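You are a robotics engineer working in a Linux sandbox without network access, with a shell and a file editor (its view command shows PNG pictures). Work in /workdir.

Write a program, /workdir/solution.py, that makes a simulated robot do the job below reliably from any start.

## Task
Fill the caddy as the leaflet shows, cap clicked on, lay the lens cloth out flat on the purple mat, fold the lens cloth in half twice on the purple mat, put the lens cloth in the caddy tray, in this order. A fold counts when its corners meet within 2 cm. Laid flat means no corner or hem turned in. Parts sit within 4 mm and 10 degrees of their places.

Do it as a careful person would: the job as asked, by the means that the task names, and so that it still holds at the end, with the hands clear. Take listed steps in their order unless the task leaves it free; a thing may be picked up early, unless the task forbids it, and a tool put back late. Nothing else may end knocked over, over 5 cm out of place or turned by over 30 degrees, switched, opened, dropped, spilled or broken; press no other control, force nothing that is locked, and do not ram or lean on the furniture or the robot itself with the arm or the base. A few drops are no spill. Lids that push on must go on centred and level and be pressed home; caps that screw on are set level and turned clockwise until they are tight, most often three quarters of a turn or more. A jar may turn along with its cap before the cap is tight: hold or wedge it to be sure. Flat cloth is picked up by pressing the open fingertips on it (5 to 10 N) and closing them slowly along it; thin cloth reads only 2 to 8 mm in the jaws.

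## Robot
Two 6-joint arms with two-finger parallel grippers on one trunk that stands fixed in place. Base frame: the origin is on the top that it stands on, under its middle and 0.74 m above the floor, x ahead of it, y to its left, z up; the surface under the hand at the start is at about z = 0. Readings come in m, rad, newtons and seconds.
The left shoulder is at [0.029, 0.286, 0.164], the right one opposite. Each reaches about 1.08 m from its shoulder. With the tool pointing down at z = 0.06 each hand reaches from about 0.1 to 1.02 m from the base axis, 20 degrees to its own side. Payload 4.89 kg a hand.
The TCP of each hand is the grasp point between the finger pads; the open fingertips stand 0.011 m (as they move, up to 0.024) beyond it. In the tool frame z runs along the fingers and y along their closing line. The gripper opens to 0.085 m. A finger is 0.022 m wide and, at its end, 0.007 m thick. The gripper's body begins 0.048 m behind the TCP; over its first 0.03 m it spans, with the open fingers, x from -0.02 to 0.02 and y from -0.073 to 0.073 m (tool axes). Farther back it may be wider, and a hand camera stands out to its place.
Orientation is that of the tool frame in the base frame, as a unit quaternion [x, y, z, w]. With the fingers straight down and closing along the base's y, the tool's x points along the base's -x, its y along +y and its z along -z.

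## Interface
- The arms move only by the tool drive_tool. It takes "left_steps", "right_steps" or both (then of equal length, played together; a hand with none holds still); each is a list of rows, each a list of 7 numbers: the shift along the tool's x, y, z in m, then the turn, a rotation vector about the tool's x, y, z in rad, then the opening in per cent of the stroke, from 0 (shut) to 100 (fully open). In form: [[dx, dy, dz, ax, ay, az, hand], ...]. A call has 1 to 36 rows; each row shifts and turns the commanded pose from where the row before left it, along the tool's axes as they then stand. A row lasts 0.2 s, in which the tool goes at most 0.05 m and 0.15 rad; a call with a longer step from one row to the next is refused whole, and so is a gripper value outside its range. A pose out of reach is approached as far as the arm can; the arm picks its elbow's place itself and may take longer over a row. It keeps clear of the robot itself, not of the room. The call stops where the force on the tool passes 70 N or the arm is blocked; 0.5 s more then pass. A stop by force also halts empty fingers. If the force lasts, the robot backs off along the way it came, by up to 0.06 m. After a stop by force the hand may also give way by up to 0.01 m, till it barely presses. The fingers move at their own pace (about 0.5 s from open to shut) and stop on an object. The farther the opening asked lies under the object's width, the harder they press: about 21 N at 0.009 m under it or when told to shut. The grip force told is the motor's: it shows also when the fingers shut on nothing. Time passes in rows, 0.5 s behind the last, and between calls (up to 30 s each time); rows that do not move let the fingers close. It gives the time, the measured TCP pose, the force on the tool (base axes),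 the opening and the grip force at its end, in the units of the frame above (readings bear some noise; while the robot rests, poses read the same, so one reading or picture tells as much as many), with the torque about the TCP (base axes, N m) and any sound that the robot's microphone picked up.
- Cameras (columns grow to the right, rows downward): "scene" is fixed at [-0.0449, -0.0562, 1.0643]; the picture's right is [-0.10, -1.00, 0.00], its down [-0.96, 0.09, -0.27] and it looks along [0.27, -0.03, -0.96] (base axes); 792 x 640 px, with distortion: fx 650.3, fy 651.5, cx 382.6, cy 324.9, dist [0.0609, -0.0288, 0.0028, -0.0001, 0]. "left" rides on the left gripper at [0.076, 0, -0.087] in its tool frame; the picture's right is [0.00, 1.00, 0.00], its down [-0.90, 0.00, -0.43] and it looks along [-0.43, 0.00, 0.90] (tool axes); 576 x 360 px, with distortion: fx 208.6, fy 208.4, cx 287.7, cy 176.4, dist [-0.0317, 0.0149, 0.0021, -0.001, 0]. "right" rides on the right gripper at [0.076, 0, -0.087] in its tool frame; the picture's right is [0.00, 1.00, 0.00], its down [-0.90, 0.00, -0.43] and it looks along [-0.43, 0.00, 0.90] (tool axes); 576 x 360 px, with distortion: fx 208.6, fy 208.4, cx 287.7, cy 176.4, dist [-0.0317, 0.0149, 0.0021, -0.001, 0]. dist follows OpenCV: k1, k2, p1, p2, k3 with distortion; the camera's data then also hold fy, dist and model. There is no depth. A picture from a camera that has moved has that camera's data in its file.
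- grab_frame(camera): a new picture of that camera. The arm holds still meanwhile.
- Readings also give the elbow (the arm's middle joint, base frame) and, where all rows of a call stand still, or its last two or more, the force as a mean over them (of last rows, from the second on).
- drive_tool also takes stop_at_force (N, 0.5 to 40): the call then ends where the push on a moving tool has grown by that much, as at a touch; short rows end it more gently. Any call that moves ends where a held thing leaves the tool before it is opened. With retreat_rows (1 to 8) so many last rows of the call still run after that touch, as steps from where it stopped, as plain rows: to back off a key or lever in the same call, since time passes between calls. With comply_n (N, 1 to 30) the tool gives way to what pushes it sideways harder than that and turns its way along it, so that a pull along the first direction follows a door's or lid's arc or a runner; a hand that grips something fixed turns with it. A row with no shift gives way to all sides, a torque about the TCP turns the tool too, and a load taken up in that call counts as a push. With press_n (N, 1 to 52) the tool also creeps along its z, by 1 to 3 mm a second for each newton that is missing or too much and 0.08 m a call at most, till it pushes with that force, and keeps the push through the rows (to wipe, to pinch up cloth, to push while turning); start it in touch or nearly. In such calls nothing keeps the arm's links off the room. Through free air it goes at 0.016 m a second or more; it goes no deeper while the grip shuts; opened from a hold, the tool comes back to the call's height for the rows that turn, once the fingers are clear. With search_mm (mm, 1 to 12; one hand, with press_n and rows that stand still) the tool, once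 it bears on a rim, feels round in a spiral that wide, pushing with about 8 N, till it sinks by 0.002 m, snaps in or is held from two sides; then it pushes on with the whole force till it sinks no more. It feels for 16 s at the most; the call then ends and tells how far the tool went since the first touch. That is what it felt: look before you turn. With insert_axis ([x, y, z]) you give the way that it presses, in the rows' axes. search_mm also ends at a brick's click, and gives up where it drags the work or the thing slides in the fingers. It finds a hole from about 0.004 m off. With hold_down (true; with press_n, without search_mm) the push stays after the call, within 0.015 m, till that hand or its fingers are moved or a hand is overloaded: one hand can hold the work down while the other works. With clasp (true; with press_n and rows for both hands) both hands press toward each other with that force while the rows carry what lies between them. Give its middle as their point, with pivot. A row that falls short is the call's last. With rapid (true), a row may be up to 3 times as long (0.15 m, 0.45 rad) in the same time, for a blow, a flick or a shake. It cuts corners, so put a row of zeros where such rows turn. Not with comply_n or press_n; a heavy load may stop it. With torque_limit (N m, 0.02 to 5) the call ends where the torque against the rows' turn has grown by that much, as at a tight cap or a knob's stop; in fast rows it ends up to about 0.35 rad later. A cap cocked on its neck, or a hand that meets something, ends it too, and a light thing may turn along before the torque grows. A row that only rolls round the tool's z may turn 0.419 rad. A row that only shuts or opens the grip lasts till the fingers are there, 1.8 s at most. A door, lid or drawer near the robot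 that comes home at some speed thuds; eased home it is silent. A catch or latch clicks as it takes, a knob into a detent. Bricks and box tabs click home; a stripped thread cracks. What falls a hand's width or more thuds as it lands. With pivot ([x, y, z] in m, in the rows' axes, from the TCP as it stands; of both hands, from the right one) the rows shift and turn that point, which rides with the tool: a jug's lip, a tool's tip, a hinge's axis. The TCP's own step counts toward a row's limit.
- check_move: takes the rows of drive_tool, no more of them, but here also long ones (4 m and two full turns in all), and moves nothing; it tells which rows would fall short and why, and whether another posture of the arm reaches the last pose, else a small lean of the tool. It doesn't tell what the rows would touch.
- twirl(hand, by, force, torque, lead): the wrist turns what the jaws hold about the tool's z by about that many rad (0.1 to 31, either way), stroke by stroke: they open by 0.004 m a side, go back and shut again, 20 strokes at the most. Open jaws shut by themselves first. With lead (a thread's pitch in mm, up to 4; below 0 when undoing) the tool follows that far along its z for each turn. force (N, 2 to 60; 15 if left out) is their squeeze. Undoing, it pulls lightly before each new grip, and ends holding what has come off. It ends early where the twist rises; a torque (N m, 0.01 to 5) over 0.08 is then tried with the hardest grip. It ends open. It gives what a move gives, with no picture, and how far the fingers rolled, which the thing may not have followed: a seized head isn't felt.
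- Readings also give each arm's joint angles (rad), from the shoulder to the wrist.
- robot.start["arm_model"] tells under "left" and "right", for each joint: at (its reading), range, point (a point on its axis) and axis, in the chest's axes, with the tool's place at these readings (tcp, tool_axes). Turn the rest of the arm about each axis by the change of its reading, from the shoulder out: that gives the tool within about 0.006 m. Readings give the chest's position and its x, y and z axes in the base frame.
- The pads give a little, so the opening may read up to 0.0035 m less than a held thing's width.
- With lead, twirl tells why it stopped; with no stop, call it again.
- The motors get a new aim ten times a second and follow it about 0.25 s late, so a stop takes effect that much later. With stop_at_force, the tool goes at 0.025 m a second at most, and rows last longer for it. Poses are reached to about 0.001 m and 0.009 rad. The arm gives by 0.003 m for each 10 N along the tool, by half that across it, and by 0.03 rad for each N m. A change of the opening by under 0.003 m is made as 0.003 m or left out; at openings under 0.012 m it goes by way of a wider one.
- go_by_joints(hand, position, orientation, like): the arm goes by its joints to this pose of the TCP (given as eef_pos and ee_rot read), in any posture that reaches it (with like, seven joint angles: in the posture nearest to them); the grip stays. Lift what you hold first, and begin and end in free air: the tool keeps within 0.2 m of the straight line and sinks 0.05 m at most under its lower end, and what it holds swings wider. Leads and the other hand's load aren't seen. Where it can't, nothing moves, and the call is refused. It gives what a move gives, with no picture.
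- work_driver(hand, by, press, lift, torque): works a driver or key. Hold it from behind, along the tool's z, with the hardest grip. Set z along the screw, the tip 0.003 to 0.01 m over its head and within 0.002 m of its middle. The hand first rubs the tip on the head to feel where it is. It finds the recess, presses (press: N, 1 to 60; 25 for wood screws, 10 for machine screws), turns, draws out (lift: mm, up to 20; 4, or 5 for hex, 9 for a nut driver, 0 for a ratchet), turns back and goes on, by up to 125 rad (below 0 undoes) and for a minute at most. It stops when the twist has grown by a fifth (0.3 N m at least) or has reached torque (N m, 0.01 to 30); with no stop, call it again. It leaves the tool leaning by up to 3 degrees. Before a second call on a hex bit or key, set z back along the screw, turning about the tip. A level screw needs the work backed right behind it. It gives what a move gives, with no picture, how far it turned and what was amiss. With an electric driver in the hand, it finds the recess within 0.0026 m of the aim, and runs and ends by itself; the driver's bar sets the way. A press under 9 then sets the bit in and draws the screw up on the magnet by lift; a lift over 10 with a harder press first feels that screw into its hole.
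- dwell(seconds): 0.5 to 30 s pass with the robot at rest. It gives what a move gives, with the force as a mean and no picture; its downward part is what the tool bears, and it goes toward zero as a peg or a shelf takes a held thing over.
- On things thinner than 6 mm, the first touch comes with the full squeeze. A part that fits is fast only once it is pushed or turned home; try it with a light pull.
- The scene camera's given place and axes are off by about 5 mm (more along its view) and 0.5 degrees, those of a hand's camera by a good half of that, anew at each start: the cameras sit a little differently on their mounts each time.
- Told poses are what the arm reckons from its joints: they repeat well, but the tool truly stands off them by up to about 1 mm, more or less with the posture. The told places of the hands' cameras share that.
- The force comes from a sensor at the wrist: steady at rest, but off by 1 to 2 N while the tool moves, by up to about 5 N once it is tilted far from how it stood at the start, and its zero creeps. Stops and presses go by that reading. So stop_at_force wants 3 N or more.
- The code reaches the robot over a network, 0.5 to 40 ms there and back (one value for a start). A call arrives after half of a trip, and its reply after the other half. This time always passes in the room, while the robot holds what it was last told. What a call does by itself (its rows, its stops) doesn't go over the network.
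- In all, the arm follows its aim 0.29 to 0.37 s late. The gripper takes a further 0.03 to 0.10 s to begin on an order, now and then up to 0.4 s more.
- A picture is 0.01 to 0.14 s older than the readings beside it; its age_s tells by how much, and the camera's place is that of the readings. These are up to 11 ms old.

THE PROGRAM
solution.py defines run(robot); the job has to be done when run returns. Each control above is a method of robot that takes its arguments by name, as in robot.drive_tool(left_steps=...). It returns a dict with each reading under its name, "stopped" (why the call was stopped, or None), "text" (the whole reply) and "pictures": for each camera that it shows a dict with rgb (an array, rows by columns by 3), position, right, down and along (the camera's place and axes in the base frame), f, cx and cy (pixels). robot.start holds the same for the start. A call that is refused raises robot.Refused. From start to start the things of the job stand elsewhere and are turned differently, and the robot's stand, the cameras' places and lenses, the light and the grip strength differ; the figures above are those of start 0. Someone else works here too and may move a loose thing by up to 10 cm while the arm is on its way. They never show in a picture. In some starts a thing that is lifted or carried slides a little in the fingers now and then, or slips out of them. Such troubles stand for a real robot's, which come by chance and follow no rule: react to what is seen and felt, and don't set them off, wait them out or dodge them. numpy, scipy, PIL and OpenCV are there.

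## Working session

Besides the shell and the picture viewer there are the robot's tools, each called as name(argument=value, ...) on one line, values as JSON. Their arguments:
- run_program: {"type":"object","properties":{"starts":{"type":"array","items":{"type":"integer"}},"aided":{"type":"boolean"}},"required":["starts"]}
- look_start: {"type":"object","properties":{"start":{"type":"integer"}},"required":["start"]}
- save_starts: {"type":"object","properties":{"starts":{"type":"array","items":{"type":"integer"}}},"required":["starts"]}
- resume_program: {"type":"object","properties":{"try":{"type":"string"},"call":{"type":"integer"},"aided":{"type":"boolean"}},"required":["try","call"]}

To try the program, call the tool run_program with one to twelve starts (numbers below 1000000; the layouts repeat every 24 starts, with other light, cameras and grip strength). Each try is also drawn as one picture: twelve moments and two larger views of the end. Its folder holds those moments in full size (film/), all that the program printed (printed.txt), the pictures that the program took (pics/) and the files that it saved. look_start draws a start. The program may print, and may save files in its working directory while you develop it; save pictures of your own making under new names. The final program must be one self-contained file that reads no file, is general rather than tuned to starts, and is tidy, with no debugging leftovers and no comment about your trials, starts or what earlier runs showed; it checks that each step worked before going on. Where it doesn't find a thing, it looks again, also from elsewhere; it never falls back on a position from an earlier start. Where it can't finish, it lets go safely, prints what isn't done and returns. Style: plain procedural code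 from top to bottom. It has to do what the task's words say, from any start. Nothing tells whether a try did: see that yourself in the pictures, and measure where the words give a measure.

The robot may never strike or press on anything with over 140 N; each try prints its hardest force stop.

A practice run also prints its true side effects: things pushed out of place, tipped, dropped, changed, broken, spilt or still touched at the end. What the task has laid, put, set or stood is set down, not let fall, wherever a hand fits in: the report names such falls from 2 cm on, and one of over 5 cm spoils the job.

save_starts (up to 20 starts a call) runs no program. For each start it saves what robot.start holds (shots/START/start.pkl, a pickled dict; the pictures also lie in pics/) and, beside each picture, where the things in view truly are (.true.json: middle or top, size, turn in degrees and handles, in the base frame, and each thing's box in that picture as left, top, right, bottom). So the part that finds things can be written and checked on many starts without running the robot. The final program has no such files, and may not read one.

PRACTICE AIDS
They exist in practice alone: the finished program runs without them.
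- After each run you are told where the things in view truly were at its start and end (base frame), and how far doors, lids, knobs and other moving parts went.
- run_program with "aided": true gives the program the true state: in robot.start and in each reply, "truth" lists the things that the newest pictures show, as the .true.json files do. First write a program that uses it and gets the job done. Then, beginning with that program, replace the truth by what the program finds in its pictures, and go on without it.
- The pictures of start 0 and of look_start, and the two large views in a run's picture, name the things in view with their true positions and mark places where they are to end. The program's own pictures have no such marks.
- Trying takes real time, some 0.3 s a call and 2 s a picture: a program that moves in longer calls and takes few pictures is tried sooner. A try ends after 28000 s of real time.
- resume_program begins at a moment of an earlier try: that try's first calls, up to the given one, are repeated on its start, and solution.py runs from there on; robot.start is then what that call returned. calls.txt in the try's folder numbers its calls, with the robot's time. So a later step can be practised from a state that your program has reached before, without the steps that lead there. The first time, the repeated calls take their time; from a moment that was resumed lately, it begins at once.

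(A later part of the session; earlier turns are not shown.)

run_program(starts=[56,57,61,68,69,70,71,72,74,76,79,88], aided=true)

```text
start 56: the program ran to its end; ended at 508 s after 254 calls; force stops 0; side effects: none; picture: runs/039_start56/film.png
truly, at the start (base frame, m): dust brush middle [0.219, 0.277, 0.007], turned -157.0 degrees; swab tube middle [0.55, 0.202, 0.036], turned 57.0 degrees; mist bottle middle [0.41, 0.315, 0.05], turned 62.0 degrees; mist bottle cap middle [0.568, 0.134, 0.013], turned 86.0 degrees; lens cloth middle [0.047, 0.223, 0.016], its own corners [[0.146, 0.215, 0.012], [0.112, 0.288, 0.007], [-0.013, 0.198, 0.001], [0.048, 0.111, 0.001]], 27% lying open; purple mat top [0.38, 0.01, 0.002], turned -90.0 degrees; caddy tray top [0.322, -0.282, 0.004], turned -90.0 degrees; leaflet middle [0.635, -0.342, 0.133], turned -92.0 degrees; cleaning caddy middle [0.35, -0.282, 0.01], turned -90.0 degrees; top pad middle [0.42, 0.465, 0.006], turned -90.0 degrees; thumb nut middle [0.485, 0.49, 0.009], turned -90.0 degrees; thumb nut middle [0.485, 0.542, 0.009], turned -90.0 degrees; pressure plate middle [0.295, 0.48, 0.02], turned -90.0 degrees; thumb nut middle [0.485, 0.594, 0.009], turned -90.0 degrees; new screen middle [0.42, 0.608, 0.01], turned -90.0 degrees
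truly, at the end (base frame, m): dust brush middle [0.437, -0.276, 0.022], turned -89.0 degrees; swab tube middle [0.44, -0.35, 0.04], turned 13.0 degrees; mist bottle middle [0.438, -0.2, 0.054], turned 3.0 degrees; mist bottle cap middle [0.438, -0.2, 0.094], turned 57.0 degrees; lens cloth middle [0.311, -0.275, 0.01], its own corners [[0.369, -0.21, 0.007], [0.357, -0.214, 0.012], [0.368, -0.195, 0.018], [0.368, -0.2, 0.005]], 26% lying open; purple mat top [0.38, 0.01, 0.002], turned -90.0 degrees; caddy tray top [0.316, -0.278, 0.004], turned -89.0 degrees; cleaning caddy middle [0.344, -0.278, 0.01], turned -89.0 degrees; leaflet middle [0.635, -0.342, 0.133], turned -92.0 degrees
DONE 508

start 57: the program ran to its end; ended at 502 s after 236 calls; force stops 0; side effects: none; picture: runs/039_start57/film.png
truly, at the start (base frame, m): dust brush middle [0.32, 0.191, 0.007], turned -134.0 degrees; swab tube middle [0.441, 0.166, 0.036], turned 24.0 degrees; mist bottle middle [0.535, 0.232, 0.05], turned -176.0 degrees; mist bottle cap middle [0.071, 0.152, 0.013], turned -24.0 degrees; lens cloth middle [0.031, 0.221, 0.018], its own corners [[0.107, 0.161, 0.018], [0.112, 0.244, 0.013], [-0.046, 0.241, 0.001], [-0.029, 0.13, 0.001]], 24% lying open; purple mat top [0.33, -0.04, 0.002], turned -90.0 degrees; caddy tray top [0.272, -0.332, 0.004], turned -90.0 degrees; leaflet middle [0.594, -0.387, 0.133], turned -92.0 degrees; cleaning caddy middle [0.3, -0.332, 0.01], turned -90.0 degrees; thumb nut middle [0.435, 0.44, 0.009], turned -90.0 degrees; top pad middle [0.37, 0.415, 0.006], turned -90.0 degrees; thumb nut middle [0.435, 0.492, 0.009], turned -90.0 degrees
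truly, at the end (base frame, m): dust brush middle [0.395, -0.334, 0.022], turned -90.0 degrees; swab tube middle [0.394, -0.407, 0.04], turned -22.0 degrees; mist bottle middle [0.394, -0.257, 0.054], turned 139.0 degrees; mist bottle cap middle [0.394, -0.257, 0.094], turned -98.0 degrees; lens cloth middle [0.271, -0.34, 0.008], its own corners [[0.333, -0.278, 0.013], [0.332, -0.279, 0.005], [0.34, -0.275, 0.009], [0.335, -0.273, 0.012]], 27% lying open; purple mat top [0.33, -0.04, 0.002], turned -90.0 degrees; caddy tray top [0.272, -0.332, 0.004], turned -90.0 degrees; cleaning caddy middle [0.3, -0.332, 0.01], turned -90.0 degrees; leaflet middle [0.594, -0.387, 0.133], turned -92.0 degrees
DONE 502

start 61: the program ran to its end; ended at 452 s after 242 calls; force stops 0; side effects: none; picture: runs/039_start61/film.png
truly, at the start (base frame, m): dust brush middle [0.601, 0.299, 0.007], turned 33.0 degrees; swab tube middle [0.399, 0.284, 0.036], turned 16.0 degrees; mist bottle middle [0.251, 0.243, 0.05], turned 100.0 degrees; mist bottle cap middle [0.323, 0.232, 0.013], turned 168.0 degrees; lens cloth middle [0.09, 0.184, 0.017], its own corners [[0.184, 0.16, 0.006], [0.163, 0.239, 0.011], [0.002, 0.163, 0.001], [0.094, 0.082, 0.001]], 26% lying open; purple mat top [0.38, 0.01, 0.002], turned -90.0 degrees; caddy tray top [0.322, -0.282, 0.004], turned -90.0 degrees; leaflet middle [0.645, -0.35, 0.133], turned -90.0 degrees; cleaning caddy middle [0.35, -0.282, 0.01], turned -90.0 degrees; thumb nut middle [0.485, 0.49, 0.009], turned -90.0 degrees; top pad middle [0.42, 0.465, 0.006], turned -90.0 degrees; thumb nut middle [0.485, 0.542, 0.009], turned -90.0 degrees; thumb nut middle [0.485, 0.594, 0.009], turned -90.0 degrees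; leaflet middle [0.637, 0.68, 0.133], turned -90.0 degrees; thumb nut middle [0.485, 0.646, 0.009], turned -90.0 degrees; new screen middle [0.42, 0.608, 0.01], turned -90.0 degrees
truly, at the end (base frame, m): dust brush middle [0.443, -0.284, 0.022], turned -91.0 degrees; swab tube middle [0.445, -0.357, 0.04], turned -44.0 degrees; mist bottle middle [0.445, -0.207, 0.054], turned 40.0 degrees; mist bottle cap middle [0.445, -0.207, 0.094], turned 107.0 degrees; lens cloth middle [0.325, -0.293, 0.009], its own corners [[0.391, -0.225, 0.007], [0.395, -0.243, 0.005], [0.387, -0.233, 0.011], [0.391, -0.224, 0.009]], 26% lying open; purple mat top [0.38, 0.01, 0.002], turned -90.0 degrees; caddy tray top [0.322, -0.282, 0.004], turned -90.0 degrees; cleaning caddy middle [0.35, -0.282, 0.01], turned -90.0 degrees; leaflet middle [0.645, -0.35, 0.133], turned -90.0 degrees
DONE 452

start 68: the program ran to its end; ended at 565 s after 278 calls; force stops 0; side effects: none; picture: runs/039_start68/film.png
truly, at the start (base frame, m): dust brush middle [0.376, 0.227, 0.007], turned -121.0 degrees; swab tube middle [0.375, 0.336, 0.036], turned -82.0 degrees; mist bottle middle [0.572, 0.298, 0.05], turned -53.0 degrees; mist bottle cap middle [0.307, 0.245, 0.013], turned -147.0 degrees; lens cloth middle [0.031, 0.256, 0.015], its own corners [[0.122, 0.234, 0.005], [0.088, 0.313, 0.023], [-0.06, 0.265, -0.046], [0.019, 0.153, 0.001]], 25% lying open; purple mat top [0.38, 0.01, 0.002], turned -90.0 degrees; caddy tray top [0.322, -0.282, 0.004], turned -90.0 degrees; leaflet middle [0.646, -0.321, 0.133], turned -89.0 degrees; thumb nut middle [0.485, 0.49, 0.009], turned -90.0 degrees; thumb nut middle [0.485, 0.542, 0.009], turned -90.0 degrees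; top pad middle [0.42, 0.465, 0.006], turned -90.0 degrees; leaflet middle [0.637, 0.68, 0.133], turned -90.0 degrees; thumb nut middle [0.485, 0.594, 0.009], turned -90.0 degrees; thumb nut middle [0.485, 0.646, 0.009], turned -90.0 degrees; cleaning caddy middle [0.35, -0.282, 0.01], turned -90.0 degrees; new screen middle [0.42, 0.608, 0.01], turned -90.0 degrees
truly, at the end (base frame, m): dust brush middle [0.446, -0.282, 0.022], turned -90.0 degrees; swab tube middle [0.443, -0.356, 0.04], turned -137.0 degrees; mist bottle middle [0.448, -0.207, 0.054], turned 170.0 degrees; mist bottle cap middle [0.448, -0.207, 0.094], turned 146.0 degrees; lens cloth middle [0.321, -0.283, 0.008], its own corners [[0.388, -0.225, 0.005], [0.381, -0.212, 0.005], [0.386, -0.21, 0.006], [0.379, -0.224, 0.013]], 27% lying open; purple mat top [0.38, 0.01, 0.002], turned -90.0 degrees; caddy tray top [0.324, -0.279, 0.004], turned -91.0 degrees; cleaning caddy middle [0.352, -0.28, 0.01], turned -91.0 degrees; leaflet middle [0.646, -0.321, 0.133], turned -89.0 degrees
DONE 565

start 69: the program ran to its end; ended at 1213 s after 584 calls; force stops 0; side effects: none; picture: runs/039_start69/film.png
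truly, at the start (base frame, m): dust brush middle [0.44, 0.226, 0.007], turned -168.0 degrees; swab tube middle [0.162, 0.272, 0.036], turned -132.0 degrees; mist bottle middle [0.261, 0.211, 0.05], turned -100.0 degrees; mist bottle cap middle [0.331, 0.323, 0.013], turned -149.0 degrees; lens cloth middle [0.01, 0.251, 0.013], its own corners [[0.117, 0.228, 0.001], [0.09, 0.299, 0.009], [-0.059, 0.305, -0.069], [-0.014, 0.141, 0.001]], 26% lying open; purple mat top [0.38, 0.01, 0.002], turned -90.0 degrees; caddy tray top [0.322, -0.282, 0.004], turned -90.0 degrees; leaflet middle [0.639, -0.349, 0.133], turned -91.0 degrees; thumb nut middle [0.485, 0.49, 0.009], turned -90.0 degrees; thumb nut middle [0.485, 0.542, 0.009], turned -90.0 degrees; leaflet middle [0.637, 0.68, 0.133], turned -90.0 degrees; top pad middle [0.42, 0.465, 0.006], turned -90.0 degrees; cleaning caddy middle [0.35, -0.282, 0.01], turned -90.0 degrees; thumb nut middle [0.485, 0.594, 0.009], turned -90.0 degrees; thumb nut middle [0.485, 0.646, 0.009], turned -90.0 degrees; new screen middle [0.42, 0.608, 0.01], turned -90.0 degrees
truly, at the end (base frame, m): dust brush middle [0.444, -0.283, 0.022], turned -90.0 degrees; swab tube middle [0.444, -0.358, 0.04], turned 153.0 degrees; mist bottle middle [0.445, -0.208, 0.054], turned -161.0 degrees; mist bottle cap middle [0.445, -0.208, 0.094], turned 146.0 degrees; lens cloth middle [0.329, -0.051, 0.012], its own corners [[0.439, 0.02, 0.016], [0.372, -0.09, 0.02], [0.394, -0.086, 0.012], [0.312, 0.072, 0.031]], 35% lying open; purple mat top [0.38, 0.01, 0.002], turned -90.0 degrees; caddy tray top [0.322, -0.282, 0.004], turned -90.0 degrees; top pad middle [0.42, 0.465, 0.006], turned -90.0 degrees; thumb nut middle [0.485,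 0.49, 0.009], turned -90.0 degrees; thumb nut middle [0.485, 0.542, 0.009], turned -90.0 degrees; pressure plate middle [0.295, 0.48, 0.02], turned -90.0 degrees; thumb nut middle [0.485, 0.594, 0.009], turned -90.0 degrees; new screen middle [0.42, 0.608, 0.01], turned -90.0 degrees; thumb nut middle [0.485, 0.646, 0.009], turned -90.0 degrees; leaflet middle [0.637, 0.68, 0.133], turned -90.0 degrees; press base middle [0.3, 0.68, 0.035], turned -90.0 degrees
TROUBLE

start 70: the program ran to its end; ended at 799 s after 399 calls; force stops 0; side effects: none; picture: runs/039_start70/film.png
truly, at the start (base frame, m): dust brush middle [0.579, 0.037, 0.007], turned 24.0 degrees; swab tube middle [0.263, 0.242, 0.036], turned -68.0 degrees; mist bottle middle [0.355, 0.227, 0.05], turned -18.0 degrees; mist bottle cap middle [0.301, 0.172, 0.013], turned -91.0 degrees; lens cloth middle [-0.017, 0.222, 0.019], its own corners [[0.069, 0.181, 0.011], [0.06, 0.261, 0.013], [-0.069, 0.207, 0.001], [-0.043, 0.114, 0.001]], 23% lying open; purple mat top [0.33, -0.04, 0.002], turned -90.0 degrees; caddy tray top [0.272, -0.332, 0.004], turned -90.0 degrees; leaflet middle [0.595, -0.4, 0.133], turned -90.0 degrees; thumb nut middle [0.435, 0.44, 0.009], turned -90.0 degrees; top pad middle [0.37, 0.415, 0.006], turned -90.0 degrees; thumb nut middle [0.435, 0.492, 0.009], turned -90.0 degrees; cleaning caddy middle [0.3, -0.332, 0.01], turned -90.0 degrees; thumb nut middle [0.435, 0.544, 0.009], turned -90.0 degrees
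truly, at the end (base frame, m): dust brush middle [0.395, -0.333, 0.022], turned -90.0 degrees; swab tube middle [0.395, -0.407, 0.04], turned -134.0 degrees; mist bottle middle [0.395, -0.256, 0.054], turned -79.0 degrees; mist bottle cap middle [0.395, -0.256, 0.094], turned -150.0 degrees; lens cloth middle [0.276, -0.337, 0.009], its own corners [[0.342, -0.264, 0.007], [0.337, -0.279, 0.005], [0.342, -0.281, 0.009], [0.341, -0.268, 0.017]], 26% lying open; purple mat top [0.33, -0.04, 0.002], turned -90.0 degrees; caddy tray top [0.272, -0.332, 0.004], turned -90.0 degrees; cleaning caddy middle [0.3, -0.332, 0.01], turned -90.0 degrees; leaflet middle [0.595, -0.4, 0.133], turned -90.0 degrees
DONE 799

start 71: the program ran to its end; ended at 976 s after 490 calls; force stops 0; side effects: none; picture: runs/039_start71/film.png
truly, at the start (base frame, m): dust brush middle [0.355, 0.248, 0.007], turned 11.0 degrees; swab tube middle [0.207, 0.269, 0.036], turned 143.0 degrees; mist bottle middle [0.496, 0.237, 0.05], turned -105.0 degrees; mist bottle cap middle [0.198, 0.085, 0.013], turned -64.0 degrees; lens cloth middle [0.029, 0.191, 0.017], its own corners [[0.113, 0.158, 0.001], [0.106, 0.235, 0.013], [-0.036, 0.191, 0.001], [0.008, 0.082, 0.001]], 25% lying open; purple mat top [0.38, -0.04, 0.002], turned -90.0 degrees; caddy tray top [0.322, -0.332, 0.004], turned -90.0 degrees; leaflet middle [0.645, -0.4, 0.133], turned -90.0 degrees; cleaning caddy middle [0.35, -0.332, 0.01], turned -90.0 degrees; thumb nut middle [0.485, 0.44, 0.009], turned -90.0 degrees; top pad middle [0.42, 0.415, 0.006], turned -90.0 degrees; thumb nut middle [0.485, 0.492, 0.009], turned -90.0 degrees; pressure plate middle [0.295, 0.43, 0.02], turned -90.0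 degrees; thumb nut middle [0.485, 0.544, 0.009], turned -90.0 degrees
truly, at the end (base frame, m): dust brush middle [0.446, -0.334, 0.022], turned -90.0 degrees; swab tube middle [0.444, -0.406, 0.04], turned 82.0 degrees; mist bottle middle [0.445, -0.256, 0.054], turned -151.0 degrees; mist bottle cap middle [0.445, -0.256, 0.094], turned -124.0 degrees; lens cloth middle [0.325, -0.326, 0.01], its own corners [[0.39, -0.256, 0.005], [0.386, -0.254, 0.006], [0.392, -0.273, 0.009], [0.387, -0.267, 0.006]], 27% lying open; purple mat top [0.38, -0.04, 0.002], turned -90.0 degrees; caddy tray top [0.322, -0.332, 0.004], turned -90.0 degrees; cleaning caddy middle [0.35, -0.332, 0.01], turned -90.0 degrees; leaflet middle [0.645, -0.4, 0.133], turned -90.0 degrees
DONE 976

start 72: the program ran to its end; ended at 537 s after 265 calls; force stops 0; side effects: none; picture: runs/039_start72/film.png
truly, at the start (base frame, m): dust brush middle [0.181, 0.175, 0.007], turned -47.0 degrees; swab tube middle [0.405, 0.244, 0.036], turned -176.0 degrees; mist bottle middle [0.513, 0.146, 0.05], turned 71.0 degrees; mist bottle cap middle [0.371, 0.2, 0.013], turned 46.0 degrees; lens cloth middle [0.011, 0.238, 0.018], its own corners [[0.106, 0.191, 0.001], [0.103, 0.261, 0.008], [-0.064, 0.255, 0.001], [-0.033, 0.135, 0.001]], 28% lying open; purple mat top [0.33, -0.04, 0.002], turned -90.0 degrees; caddy tray top [0.272, -0.332, 0.004], turned -90.0 degrees; leaflet middle [0.592, -0.363, 0.133], turned -90.0 degrees; thumb nut middle [0.435, 0.44, 0.009], turned -90.0 degrees; thumb nut middle [0.435, 0.492, 0.009], turned -90.0 degrees; top pad middle [0.37, 0.415, 0.006], turned -90.0 degrees; leaflet middle [0.587, 0.63, 0.133], turned -90.0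 degrees; thumb nut middle [0.435, 0.544, 0.009], turned -90.0 degrees; cleaning caddy middle [0.3, -0.332, 0.01], turned -90.0 degrees; thumb nut middle [0.435, 0.596, 0.009], turned -90.0 degrees; new screen middle [0.37, 0.558, 0.01], turned -90.0 degrees
truly, at the end (base frame, m): dust brush middle [0.394, -0.333, 0.022], turned -91.0 degrees; swab tube middle [0.395, -0.408, 0.04], turned 138.0 degrees; mist bottle middle [0.396, -0.257, 0.054], turned 30.0 degrees; mist bottle cap middle [0.396, -0.257, 0.094], turned 1.0 degrees; lens cloth middle [0.271, -0.338, 0.008], its own corners [[0.339, -0.27, 0.008], [0.338, -0.271, 0.005], [0.339, -0.28, 0.006], [0.327, -0.28, 0.011]], 27% lying open; purple mat top [0.33, -0.04, 0.002], turned -90.0 degrees; caddy tray top [0.273, -0.332, 0.004], turned -90.0 degrees; cleaning caddy middle [0.301, -0.333, 0.01], turned -90.0 degrees; leaflet middle [0.592, -0.363, 0.133], turned -90.0 degrees
DONE 537

start 74: the program ran to its end; ended at 1028 s after 539 calls; force stops 0; side effects: none; picture: runs/039_start74/film.png
truly, at the start (base frame, m): dust brush middle [0.478, 0.125, 0.007], turned -103.0 degrees; swab tube middle [0.363, 0.123, 0.036], turned -16.0 degrees; mist bottle middle [0.304, 0.132, 0.05], turned -145.0 degrees; lens cloth middle [0.107, 0.122, 0.018], its own corners [[0.199, 0.079, 0.02], [0.19, 0.163, 0.011], [0.039, 0.117, 0.001], [0.062, 0.02, 0.001]], 25% lying open; purple mat top [0.38, -0.09, 0.002], turned -90.0 degrees; caddy tray top [0.322, -0.382, 0.004], turned -90.0 degrees; leaflet middle [0.647, -0.423, 0.133], turned -89.0 degrees; cleaning caddy middle [0.35, -0.382, 0.01], turned -90.0 degrees; thumb nut middle [0.485, 0.39, 0.009], turned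 -90.0 degrees; top pad middle [0.42, 0.365, 0.006], turned -90.0 degrees
truly, at the end (base frame, m): dust brush middle [0.443, -0.385, 0.022], turned -90.0 degrees; swab tube middle [0.444, -0.457, 0.04], turned -29.0 degrees; mist bottle middle [0.444, -0.308, 0.054], turned 153.0 degrees; mist bottle cap middle [0.444, -0.308, 0.094], turned -157.0 degrees; lens cloth middle [0.326, -0.385, 0.01], its own corners [[0.394, -0.317, 0.005], [0.385, -0.324, 0.019], [0.388, -0.328, 0.006], [0.383, -0.318, 0.012]], 26% lying open; purple mat top [0.38, -0.09, 0.002], turned -90.0 degrees; caddy tray top [0.322, -0.383, 0.004], turned -90.0 degrees; cleaning caddy middle [0.35, -0.383, 0.01], turned -90.0 degrees; leaflet middle [0.647, -0.423, 0.133], turned -89.0 degrees
DONE 1028

start 76: the program ran to its end; ended at 392 s after 213 calls; force stops 0; side effects: none; picture: runs/039_start76/film.png
truly, at the start (base frame, m): dust brush middle [0.309, 0.276, 0.007], turned -20.0 degrees; swab tube middle [0.421, 0.169, 0.036], turned 30.0 degrees; mist bottle middle [0.323, 0.207, 0.05], turned 117.0 degrees; mist bottle cap middle [0.106, 0.075, 0.013], turned 49.0 degrees; lens cloth middle [0.071, 0.216, 0.016], its own corners [[0.171, 0.173, 0.001], [0.157, 0.248, 0.02], [0.004, 0.217, 0.001], [0.045, 0.117, 0.001]], 27% lying open; purple mat top [0.33, -0.04, 0.002], turned -90.0 degrees; caddy tray top [0.272, -0.332, 0.004], turned -90.0 degrees; leaflet middle [0.586, -0.383, 0.133], turned -92.0 degrees; cleaning caddy middle [0.3, -0.332, 0.01], turned -90.0 degrees; thumb nut middle [0.435, 0.44, 0.009], turned -90.0 degrees; top pad middle [0.37, 0.415, 0.006], turned -90.0 degrees; thumb nut middle [0.435, 0.492, 0.009],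 turned -90.0 degrees
truly, at the end (base frame, m): dust brush middle [0.394, -0.336, 0.023], turned -90.0 degrees; swab tube middle [0.395, -0.406, 0.04], turned -15.0 degrees; mist bottle middle [0.395, -0.257, 0.054], turned 57.0 degrees; mist bottle cap middle [0.395, -0.257, 0.094], turned -27.0 degrees; lens cloth middle [0.278, -0.331, 0.01], its own corners [[0.338, -0.261, 0.009], [0.341, -0.276, 0.005], [0.349, -0.276, 0.012], [0.343, -0.259, 0.015]], 27% lying open; purple mat top [0.33, -0.04, 0.002], turned -90.0 degrees; caddy tray top [0.272, -0.332, 0.004], turned -90.0 degrees; cleaning caddy middle [0.3, -0.332, 0.01], turned -90.0 degrees; leaflet middle [0.586, -0.383, 0.133], turned -92.0 degrees
DONE 392

start 79: the program ran to its end; ended at 602 s after 292 calls; force stops 0; side effects: none; picture: runs/039_start79/film.png
truly, at the start (base frame, m): dust brush middle [0.336, 0.219, 0.007], turned 73.0 degrees; swab tube middle [0.362, 0.296, 0.036], turned -179.0 degrees; mist bottle middle [0.514, 0.205, 0.05], turned 80.0 degrees; mist bottle cap middle [0.201, 0.287, 0.013], turned -64.0 degrees; lens cloth middle [0.127, 0.214, 0.018], its own corners [[0.221, 0.205, 0.003], [0.188, 0.278, 0.009], [0.057, 0.189, 0.001], [0.146, 0.104, 0.001]], 25% lying open; purple mat top [0.38, 0.01, 0.002], turned -90.0 degrees; caddy tray top [0.322, -0.282, 0.004], turned -90.0 degrees; leaflet middle [0.643, -0.336, 0.133], turned -91.0 degrees; cleaning caddy middle [0.35, -0.282, 0.01], turned -90.0 degrees; top pad middle [0.42, 0.465, 0.006], turned -90.0 degrees; thumb nut middle [0.485, 0.49, 0.009], turned -90.0 degrees; thumb nut middle [0.485, 0.542, 0.009], turned -90.0 degrees; pressure plate middle [0.295, 0.48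, 0.02], turned -90.0 degrees; thumb nut middle [0.485, 0.594, 0.009], turned -90.0 degrees
truly, at the end (base frame, m): dust brush middle [0.442, -0.283, 0.022], turned -89.0 degrees; swab tube middle [0.443, -0.355, 0.04], turned 122.0 degrees; mist bottle middle [0.441, -0.206, 0.054], turned 35.0 degrees; mist bottle cap middle [0.441, -0.206, 0.094], turned -141.0 degrees; lens cloth middle [0.324, -0.287, 0.01], its own corners [[0.395, -0.239, 0.01], [0.385, -0.23, 0.005], [0.396, -0.222, 0.005], [0.386, -0.221, 0.007]], 26% lying open; purple mat top [0.38, 0.01, 0.002], turned -90.0 degrees; caddy tray top [0.32, -0.282, 0.004], turned -89.0 degrees; cleaning caddy middle [0.348, -0.281, 0.01], turned -89.0 degrees; leaflet middle [0.643, -0.336, 0.133], turned -91.0 degrees
DONE 602

start 88: the program ran to its end; ended at 558 s after 289 calls; force stops 0; side effects: none; picture: runs/039_start88/film.png
truly, at the start (base frame, m): dust brush middle [0.409, 0.291, 0.007], turned -4.0 degrees; swab tube middle [0.472, 0.243, 0.036], turned 44.0 degrees; mist bottle middle [0.335, 0.18, 0.05], turned 167.0 degrees; mist bottle cap middle [0.126, 0.192, 0.013], turned -154.0 degrees; lens cloth middle [0.043, 0.241, 0.018], its own corners [[0.129, 0.206, 0.012], [0.101, 0.288, 0.023], [-0.024, 0.231, 0.001], [0.026, 0.135, 0.001]], 24% lying open; purple mat top [0.33, -0.04, 0.002], turned -90.0 degrees; caddy tray top [0.272, -0.332, 0.004], turned -90.0 degrees; leaflet middle [0.599, -0.386, 0.133], turned -90.0 degrees; cleaning caddy middle [0.3, -0.332, 0.01], turned -90.0 degrees; thumb nut middle [0.435, 0.44, 0.009], turned -90.0 degrees; top pad middle [0.37, 0.415, 0.006], turned -90.0 degrees; thumb nut middle [0.435,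 0.492, 0.009], turned -90.0 degrees
truly, at the end (base frame, m): dust brush middle [0.395, -0.335, 0.022], turned -90.0 degrees; swab tube middle [0.395, -0.407, 0.04], turned -1.0 degrees; mist bottle middle [0.395, -0.258, 0.054], turned 107.0 degrees; mist bottle cap middle [0.395, -0.258, 0.094], turned 117.0 degrees; lens cloth middle [0.27, -0.328, 0.01], its own corners [[0.331, -0.296, 0.007], [0.325, -0.267, 0.019], [0.333, -0.254, 0.005], [0.33, -0.256, 0.005]], 27% lying open; purple mat top [0.33, -0.04, 0.002], turned -90.0 degrees; caddy tray top [0.272, -0.332, 0.004], turned -90.0 degrees; cleaning caddy middle [0.3, -0.332, 0.01], turned -90.0 degrees; leaflet middle [0.599, -0.386, 0.133], turned -90.0 degrees
DONE 558
```

```bash
cd /workdir && wc -l src/*.py && python3 st.py 039 && python3 folds.py 039 1
```

```text
   47 src/cam.py
  471 src/cloth.py
   59 src/dbg.py
   12 src/exp.py
  145 src/find.py
  214 src/fold.py
   46 src/head.py
  258 src/motion.py
  257 src/parts.py
  167 src/room.py
  119 src/see.py
 1795 total
56: cap@178 .25 | .61 | .79 v' .86 < .89 > .98 < .99 ^' .99 FOLD@388 s(0.,0.) s(8.,7.5) .49 FOLD@450 .25 <16.6> TRAY <22.0> end@508
57: cap@119 .31 | .37 | .46 | .90 v' 1.00 FOLD@355 s(0.,0.) s(7.,7.5) .49 FOLD@417 .24 <11.4> TRAY <8.9> end@502
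61: cap@159 .25 | .74 <' .91 >' .90 < .97 v' .96 > .96 < 1.00 FOLD@332 s(0.,0.) s(7.,7.) .49 FOLD@394 .24 <32.2> TRAY <19.4> end@452
68: cap@212 .26 | .40 | .62 | .94 v' .98 ^' .99 FOLD@439 s(3.,0.) s(8.,7.) .49 FOLD@503 .25 <16.0> TRAY <15.7> end@565
69: cap@118 .39 | .53 | .84 < .95 > 1.01 FOLD@294 s(-12.,0.) s(9.,4.5) s(9.,7.5) .49 FOLD@376 .26 <21.0> .26 .30 | .44 | .65 | .83 v' .92 > .97 < .96 > .97 > 1.00 FOLD@627 s(0.,0.) s(5.5,0.) s(6.,2.) s(7.5,3.5) s(9.,5.5) .48 FOLD@747 .27 <82.3> .27 .25 | .32 | .37 | .45 | .80 v' .90 ^' .98 v' .99 > .99 FOLD@1040 s(-12.2,0.) s(5.,6.) s(4.5,7.5) s(6.,8.5) .49 FOLD@1142 .25 <18.4> .25 .33 TROUBLE end@1213
70: cap@118 .28 | .49 | .80 v' .90 ^' .98 v' 1.00 FOLD@294 s(-20.1,0.) s(7.,5.5) s(7.,8.) .49 FOLD@377 .24 <18.4> .24 .35 | .42 | .55 | .89 v' .92 ^' .99 v' .98 < 1.00 ^' .99 FOLD@641 s(0.,0.) s(4.,5.) s(7.5,7.5) .49 FOLD@721 .23 <45.7> TRAY <17.0> end@799
71: cap@122 .28 | .37 | .60 | .87 ^' .97 v' .98 < 1.00 ^' .99 FOLD@349 s(0.,0.) s(8.,8.5) .49 FOLD@413 .24 <24.3> .24 .33 | .65 | .85 v' .93 ^' .91 v' .98 < .99 ^' .97 v .99 v' .99 > .99 < 1.00 ^' .97 v' .99 | .94 ^' .96 v' .98 ^' .99 FOLD@836 s(0.,0.) s(6.,5.5) s(8.,8.) .49 FOLD@916 .24 <11.0> TRAY <19.9> end@976
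72: cap@139 .28 | .34 | .58 | .86 v' .89 ^' .97 v' .98 < .99 FOLD@373 s(0.,0.) s(6.5,7.) s(7.5,7.5) .49 FOLD@457 .23 <13.2> TRAY <15.6> end@537
74: cap@245 .28 | .39 | .56 | .82 v' .94 ^' .97 v' .98 > .98 < .99 | .93 v' .96 ^' 1.00 FOLD@583 s(0.,0.) s(8.,7.5) .49 FOLD@656 .28 <142.0> .29 .33 | .46 | .92 v' .97 > .99 < .99 > .99 ^' .98 v' .99 < 1.00 FOLD@902 s(0.,0.) s(8.,8.) .49 FOLD@964 .25 <13.3> TRAY <12.5> end@1028
76: cap@125 .31 | .81 > .98 < 1.01 FOLD@254 s(0.,-13.6) s(6.,9.5) .49 FOLD@314 .23 <21.3> TRAY <18.6> end@392
79: cap@147 .25 | .48 | .64 | .67 | .91 v' .97 ^' .97 ^' .98 < 1.00 v' .99 v' .98 ^' 1.00 FOLD@483 s(0.,0.) s(7.5,6.5) .49 FOLD@542 .24 <15.1> TRAY <20.1> end@602
88: cap@120 .26 | .46 | .51 | .85 v' .80 ^' .96 v' .94 ^' .98 v' .97 ^' .99 > 1.01 FOLD@396 s(0.,0.) s(7.5,0.) s(8.,8.) .49 FOLD@478 .24 <39.1> TRAY <42.0> end@558
039 56 | U+  -5  -4 z 5 U-  -2   9 z10 L 275 | rel L+: U+ -11  -5 L-  -9 -14 U-  -9  -5 z 18 15 11  8 | 17/17 T 22/23 0.998 [2 0 1 2 2 0] [4 2 3 1]
039 57 | U+  -4  -3 z 6 U-  -7   4 z10 L 274 | rel L+: U+  -6   0 L-   5  -3 U-  -3  -6 z 13 14 11  3 | 11/13 T  9/10 1.002 [0 5 0 2 -1 4] [4 3 7 1]
039 61 | U+ -10   1 z 5 U-  -6   3 z12 L 275 | rel L+: U+  -9   4 L-   1  -3 U-   7 -24 z  7  6  5  4 | 32/32 T 19/20 1.005 [4 3 -4 1 -2 2] [1 4 1 3]
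039 68 | U+  -7  -4 z 8 U-  -5   0 z13 L 276 | rel L+: U+  -8  -9 L-  -6  -2 U-   1 -16 z 10  4  3  3 | 16/16 T 16/17 0.993 [0 4 4 3 0 -1] [3 5 5 0]
039 69 | U+ -18 -11 z16 U-  -7   2 z 5 L 274 | rel L+: U+ -19  -9 L- -12   0 U- -14  -5 z 20  3  5  3 | 21/27  1.018 [-2 0 -3 2 -1 1] [4 6 8 3]
039 69 | U+ -10   4 z26 U- -17  13 z20 L 268 | rel L+: U+ -25   8 L-  49 -28 U-   6 -57 z 18 18  4  3 | 82/83  1.001 [0 -2 1 -2 5 6] [4 3 2 2]
039 69 | U+ -13  -4 z14 U-  -7   2 z10 L 271 | rel L+: U+ -16  -6 L-  -9 -16 U- -17  -4 z 28 12  9 10 | 18/23  0.997 [7 6 7 0 3 -1] [9 6 4 4]
039 70 | U+  -8  -4 z12 U-  -8  -2 z 6 L 271 | rel L+: U+ -12  -3 L-   4  -3 U-   5 -10 z 12 16  3  3 | 18/20  1.005 [-3 1 0 0 -1 5] [4 2 1 4]
039 70 | U+  -9   3 z 8 U-  -5   6 z 5 L 276 | rel L+: U+  -5   2 L-   1  -1 U- -13 -43 z 11 10  4  3 | 46/46 T 17/17 0.997 [2 0 0 2 1 -2] [2 6 5 3]
039 71 | U+  -6  -5 z 6 U-  -6   5 z14 L 276 | rel L+: U+ -24   4 L-  -8   0 U- -11  -3 z  8  3  4  3 | 24/25  0.995 [4 -1 -1 4 3 -3] [1 4 4 1]
039 71 | U+  -9   1 z 7 U- -10   7 z 9 L 277 | rel L+: U+   0  -5 L-   5  -2 U-   1 -11 z  8  4  3  3 | 11/11 T 20/20 0.991 [2 2 2 4 7 5] [4 5 1 3]
039 72 | U+  -8  -5 z 5 U-  -5   1 z 6 L 276 | rel L+: U+ -13  -2 L-  -4   1 U-  -2  -9 z  8  6  3  3 | 13/14 T 16/16 0.997 [1 3 0 6 2 2] [3 6 3 4]
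039 74 | U+ -12 -12 z20 U-  -4   7 z11 L 271 | rel L+: U+ -25  25 L- -91 -32 U-  51 -31 z 17 14  3  3 | 142/142  1.004 [1 0 1 2 1 -2] [2 3 8 5]
039 74 | U+  -7  -4 z10 U-  -8   3 z 9 L 276 | rel L+: U+  -8  -7 L- -10  -2 U-  -3 -13 z 17  3 10  5 | 13/18 T 13/18 1.001 [0 -1 -5 4 2 2] [1 6 2 5]
039 76 | U+ -12   5 z 5 U-  -2   7 z 5 L 274 | rel L+: U+  -3   2 L- -14  -4 U- -16 -14 z  8  3  6  3 | 21/21 T 19/20 1.014 [-2 -4 -6 0 -3 -2] [1 1 5 1]
039 79 | U+  -6  -3 z 9 U-  -8   4 z 7 L 275 | rel L+: U+  -3   1 L-  12  -1 U-   2 -10 z 14  5  3  3 | 15/19 T 20/20 1.004 [4 4 1 4 1 -1] [3 6 3 2]
039 88 | U+  -4  -7 z 7 U-  -2  -2 z14 L 272 | rel L+: U+  -9  -3 L-  -9 -38 U-  -6  -1 z 12  3  5  3 | 39/39 T 42/42 1.011 [0 3 4 -1 -3 -2] [5 2 1 3]
```

```bash
cd /workdir && cat src/fold.py
```

```text
# ---------------------------------------------------------------- folding

HALF = 0.137            # width of the cloth folded evenly, as it is seen from its open edge
STRIP = 0.009           # the lower layer is left this much longer, so that it can be pinched


def view_edge(spot, inward):
    """A slanting picture of the cloth's edge at this spot, from outside."""
    S["tag"] = S.get("tag") or "view_edge"
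    return view_from(pose([*(spot + 0.045 * inward), 0.1], angle_of(inward), 0.3 * inward))


def hem_inset(pic, spot, inward):
    """How far inside the edge at this spot an upper layer's hem casts its line of shadow, or None."""
    depths, run = np.arange(-0.012, 0.06, 0.0005), np.arange(-0.024, 0.025, 0.002)
    r, g, _ = channels(pic, 0.5)
    mask, darkest, inset = yellow(pic), 0.08, None
    for slope in np.arange(-0.2, 0.21, 0.05):
        grid = spot + (depths[:, None, None] + slope * run[:, None]) * inward + run[:, None] * across(inward)
        light = np.log(from_above(pic, r + g, grid, 0.004) + 1).mean(1)
        cloth = from_above(pic, mask, grid, 0.004).mean(1) > 0.5
        shadow = (ndimage.grey_closing(light, 11) - light) * (np.cumsum(cloth) > 4)
        if shadow.max() > darkest:
            darkest, inset = shadow.max(), depths[shadow.argmax()] - depths[cloth.argmax()]
    return inset


def carry_and_lay(crease, drag):
    """Lift the cloth by its fold line, and lay it down trailing so that the line ends at that place."""
    held = {h: here(h) for h in HANDS}
    a, b = (q[:2] for q in held.values())
    turn = wrap(2 * (angle_of(across(drag)) - angle_of(a - b))) / 2
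    spin = np.array([0, 0, turn])

    def stand(back, z):
        return {h: pose([*(crease - back * drag + placed(spin, q[:2] - (a + b) / 2)), z], q[3] + turn, placed(spin, q[4:]))
                for h, q in held.items()}

    move_pair({h: at_height(q, 0.17) for h, q in held.items()}, stand(0.17, 0.17), step=0.02, hold=2)
    say("hang")
    move_pair(stand(0.17, 0.15), stand(0.02, 0.05), stand(0.0, TOUCH + 0.005), step=0.015)
    say("laid")
    release(HANDS)
    S["trail"] = -drag


def fold_on(goals, opening, crease, drag):
    """Pinch both ends of a fold line and fold the cloth on it; tells whether both hands got hold."""
    come_over(goals, opening)
    if not pinch(goals, opening, 2):
        drive({h: [shifted(h, [0, 0, -0.015])] for h in HANDS})
        release(HANDS)
        return False
    say("held")
    carry_and_lay(crease, drag)
    return True


def first_fold(line):
    """Fold the flat cloth on the line between the middles of its side hems, the crease toward the robot."""
    c = corners_of(line)
    ends = dict(zip(("right", "left"), crossing(line, (c[0] + c[1]) / 2, (c[2] + c[3]) / 2)))
    u = unit(ends["left"] - ends["right"])
    goals = {h: pose([*(ends[h] - SIDE[h] * 0.011 * u), TOUCH], angle_of(-u)) for h in HANDS}
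    return fold_on(goals, 0.036, on_mat(-0.075, 0.02), way(S["mat"][2] + np.pi))


def set_strip():
    """Slide the upper layer till an even strip of the lower one shows at the open edge; gives the outline, or None."""
    inward = way(S["mat"][2] + np.pi)
    edge = on_mat(0.055, 0.02)
    for _ in range(6):
        pic = view_edge(edge, inward)
        line = cloth_outline(pic)
        if line is None:
            return None
        c = corners_of(line)
        if not (0.25 < dist(c[1], c[2]) < 0.3 and 0.033 < area_of(line) < 0.046):
            return None
        edge, inward = (c[1] + c[2]) / 2, across(unit(c[2] - c[1]))
        sections = [crossing(line, spot, spot + inward) for spot in (edge + side * 0.075 * across(inward) for side in (1, -1))]
        strips = [hem_inset(pic, hem, inward) or (0.0 if dist(hem, crease) < HALF + 0.006 else 2 * (HALF - dist(hem, crease)))
                  for hem, crease in sections]
        log("strips", np.round(1000 * np.array(strips), 1), "widths", [round(1000 * dist(*s), 1) for s in sections]); say("strip")
        if abs(np.mean(strips) - STRIP) < 0.002 and abs(strips[0] - strips[1]) < 0.005:
            return line
        pulls = np.clip(STRIP - np.array(strips), -0.025, 0.025)
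        spots = [crease - 0.04 * inward if np.mean(pulls) > 0 else hem + (strip + 0.025) * inward
                 for (hem, crease), strip in zip(sections, strips)]
        goals = {h: pose([*spot, TOUCH + 0.002], angle_of(-inward)) for h, spot in zip(("right", "left"), spots)}
        if not draw_along(goals, {h: pull * inward for h, pull in zip(goals, pulls)}, 3, 0.004):
            return None
    return None


def second_fold(line):
    """Fold the doubled cloth across, held by its crease and by the lower layer's strip; the new crease toward the caddy."""
    above = view_cloth()
    if above is None:
        return False
    c = corners_of(above)
    inward = across(unit(c[2] - c[1]))
    spine = [np.mean(crossing(above, spot, spot + across(inward)), axis=0)
             for spot in (c[1] + c[2]) / 2 + np.arange(0.02, 0.12, 0.015)[:, None] * inward]
    hem, crease = crossing(line, np.mean(spine[:4], axis=0), np.mean(spine[3:], axis=0))
    log("spine", np.round(1000 * np.array(spine)[:, 1], 1), np.round(1000 * hem, 1), np.round(1000 * crease, 1))
    inward = unit(crease - hem)
    goals = {"left": leaning_on(hem, angle_of(inward), inward, 0.45),
             "right": leaning_on(crease - 0.01 * inward, angle_of(-inward), -inward, 0.2)}
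    travel("right", at_height(goals["right"], 0.14), 0.14)
    return fold_on(goals, 0.036, on_mat(-0.02, -0.06), way(S["mat"][2] - np.pi / 2))


def quartered(line, slack):
    """Whether the outline is a quarter of the flat cloth, as it is only when the layers cover each other."""
    c = corners_of(line)
    spans = [span for k in (0, 1) for span in spans_of(line, np.roll(c, -k, 0), (0.2, 0.8))]
    log("spans", np.round(1000 * np.array(spans)))
    return 0.122 - slack < min(spans) and max(spans) < 0.1405 + slack


def folded_well(slack):
    """The outline of the cloth if its corners meet, judged by its size and by the top layer's hems; else None."""
    view_cloth()
    say("quarter"); log("SPREAD %.1f" % spread_of())
    line = cloth_outline(S["above"], 0.007)
    if line is None or not quartered(line, slack):
        return None
    corner, back, right = corners_of(line)[2], way(S["mat"][2] + np.pi), way(S["mat"][2] - np.pi / 2)
    for inward, along, most in ((back, right, 0.0147), (right, back, 0.012)):
        spot = corner + 0.028 * along
        S["tag"] = "side"
        inset = hem_inset(view_edge(spot, inward), spot, inward)
        log("inset", inset)
        if inset is not None and inset > most + slack:
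            return None
    return line


# ---------------------------------------------------------------- into the tray

def grip_crease(hand, edge, inward, heading):
    """Hold the folded cloth down with one finger and sweep its crease up against that one with the other."""
    def stand(z, opening):
        lean = min(0.3, np.arcsin(0.005 / (opening + 0.007)))
        return on_fingertip(at(edge + 0.024 * inward, z), heading, inward, lean, opening, opening / 2)

    travel(hand, stand(0.011, 0.036), 0.14, grip=0.036)
    press_down([hand], 4)
    z = here(hand)[2] - stand(0.0, 0.036)[2]
    openings = [0.036, 0.032, 0.028, 0.024, 0.02, 0.016, 0.012, 0.012]
    play({hand: [stand(z, opening) for opening in openings[1:]]}, openings[:-1])
    go(hand, stand(z, 0.006), grip=0.0, hold=1)
    go(hand, shifted(hand, [0, 0, 0.02]), hold=1)
    say("gripped")
    return has_cloth(hand)


def into_tray(line):
    """Draw the folded cloth by its last crease over the caddy's rim and into the tray; gives the hand that did, or None."""
    if not find_caddy(S["above"], 0.25):
        search_caddy()
    c = corners_of(line)
    edge, far = crossing(line, (c[0] + c[1]) / 2, (c[2] + c[3]) / 2)
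    inward = unit(far - edge)
    tray, along = placed(S["caddy"], TRAY), way(S["caddy"][2] + np.pi / 2)
    for hand, flip in (("right", 0), ("right", 1), ("left", 1), ("left", 0)):
        heading, final = angle_of(-across(inward)) + np.pi * flip, S["caddy"][2] + np.pi * flip
        route = [pose([*(edge - 0.02 * inward), 0.06], heading), pose([*(tray + 0.11 * along), 0.075], final),
                 pose([*(tray - 0.05 * along), 0.065], final), pose([*(tray - 0.058 * along), TOUCH + 0.008], final)]
        park(OTHER[hand])
        if not shortfall({hand: route_to(hand, route[0], 0.14) + route[1:]}):
            break
    else:
        raise Trouble("the caddy tray is out of reach")
    gripped = grip_crease(hand, edge, inward, heading)
    if gripped:
        go(hand, *route, step=0.012)
    release([hand])
    return hand if gripped else None


def in_tray(hand, slack):
    """Whether all of the cloth lies in the caddy's tray, still folded."""
    travel(hand, pose([*placed(S["caddy"], [0.03, 0.0]), 0.2], S["caddy"][2]), 0.2, grip=STROKE)
    pic = look(hand)
    find_caddy(pic, 0.25)
    line = cloth_outline(pic, 0.012)
    say("tray"); log("SPREAD %.1f" % spread_of())
    return line is not None and over_tray(line, -0.003).all() and quartered(line, slack + 0.01)


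def fold_and_stow(slack):
    """One attempt, from the cloth drawn out on the mat; tells whether it ended folded in the tray."""
    if not first_fold(lay_flat()):
        return False
    if (line := set_strip()) is not None and second_fold(line):
        for _ in range(3):
            if (line := folded_well(slack)) is None:
                break
            if hand := into_tray(line):
                if in_tray(hand, slack):
                    return True
                draw_out()
                return False
    unfold()
    return False


def stow_cloth():
    """Lay the cloth flat, fold it twice and put it in the tray; a fold that comes out badly is begun anew."""
    draw_out()
    if not any(fold_and_stow(0.001 * max(0, attempt - 2)) for attempt in range(12)):
        raise Trouble("the lens cloth could not be folded and put in the tray")
```

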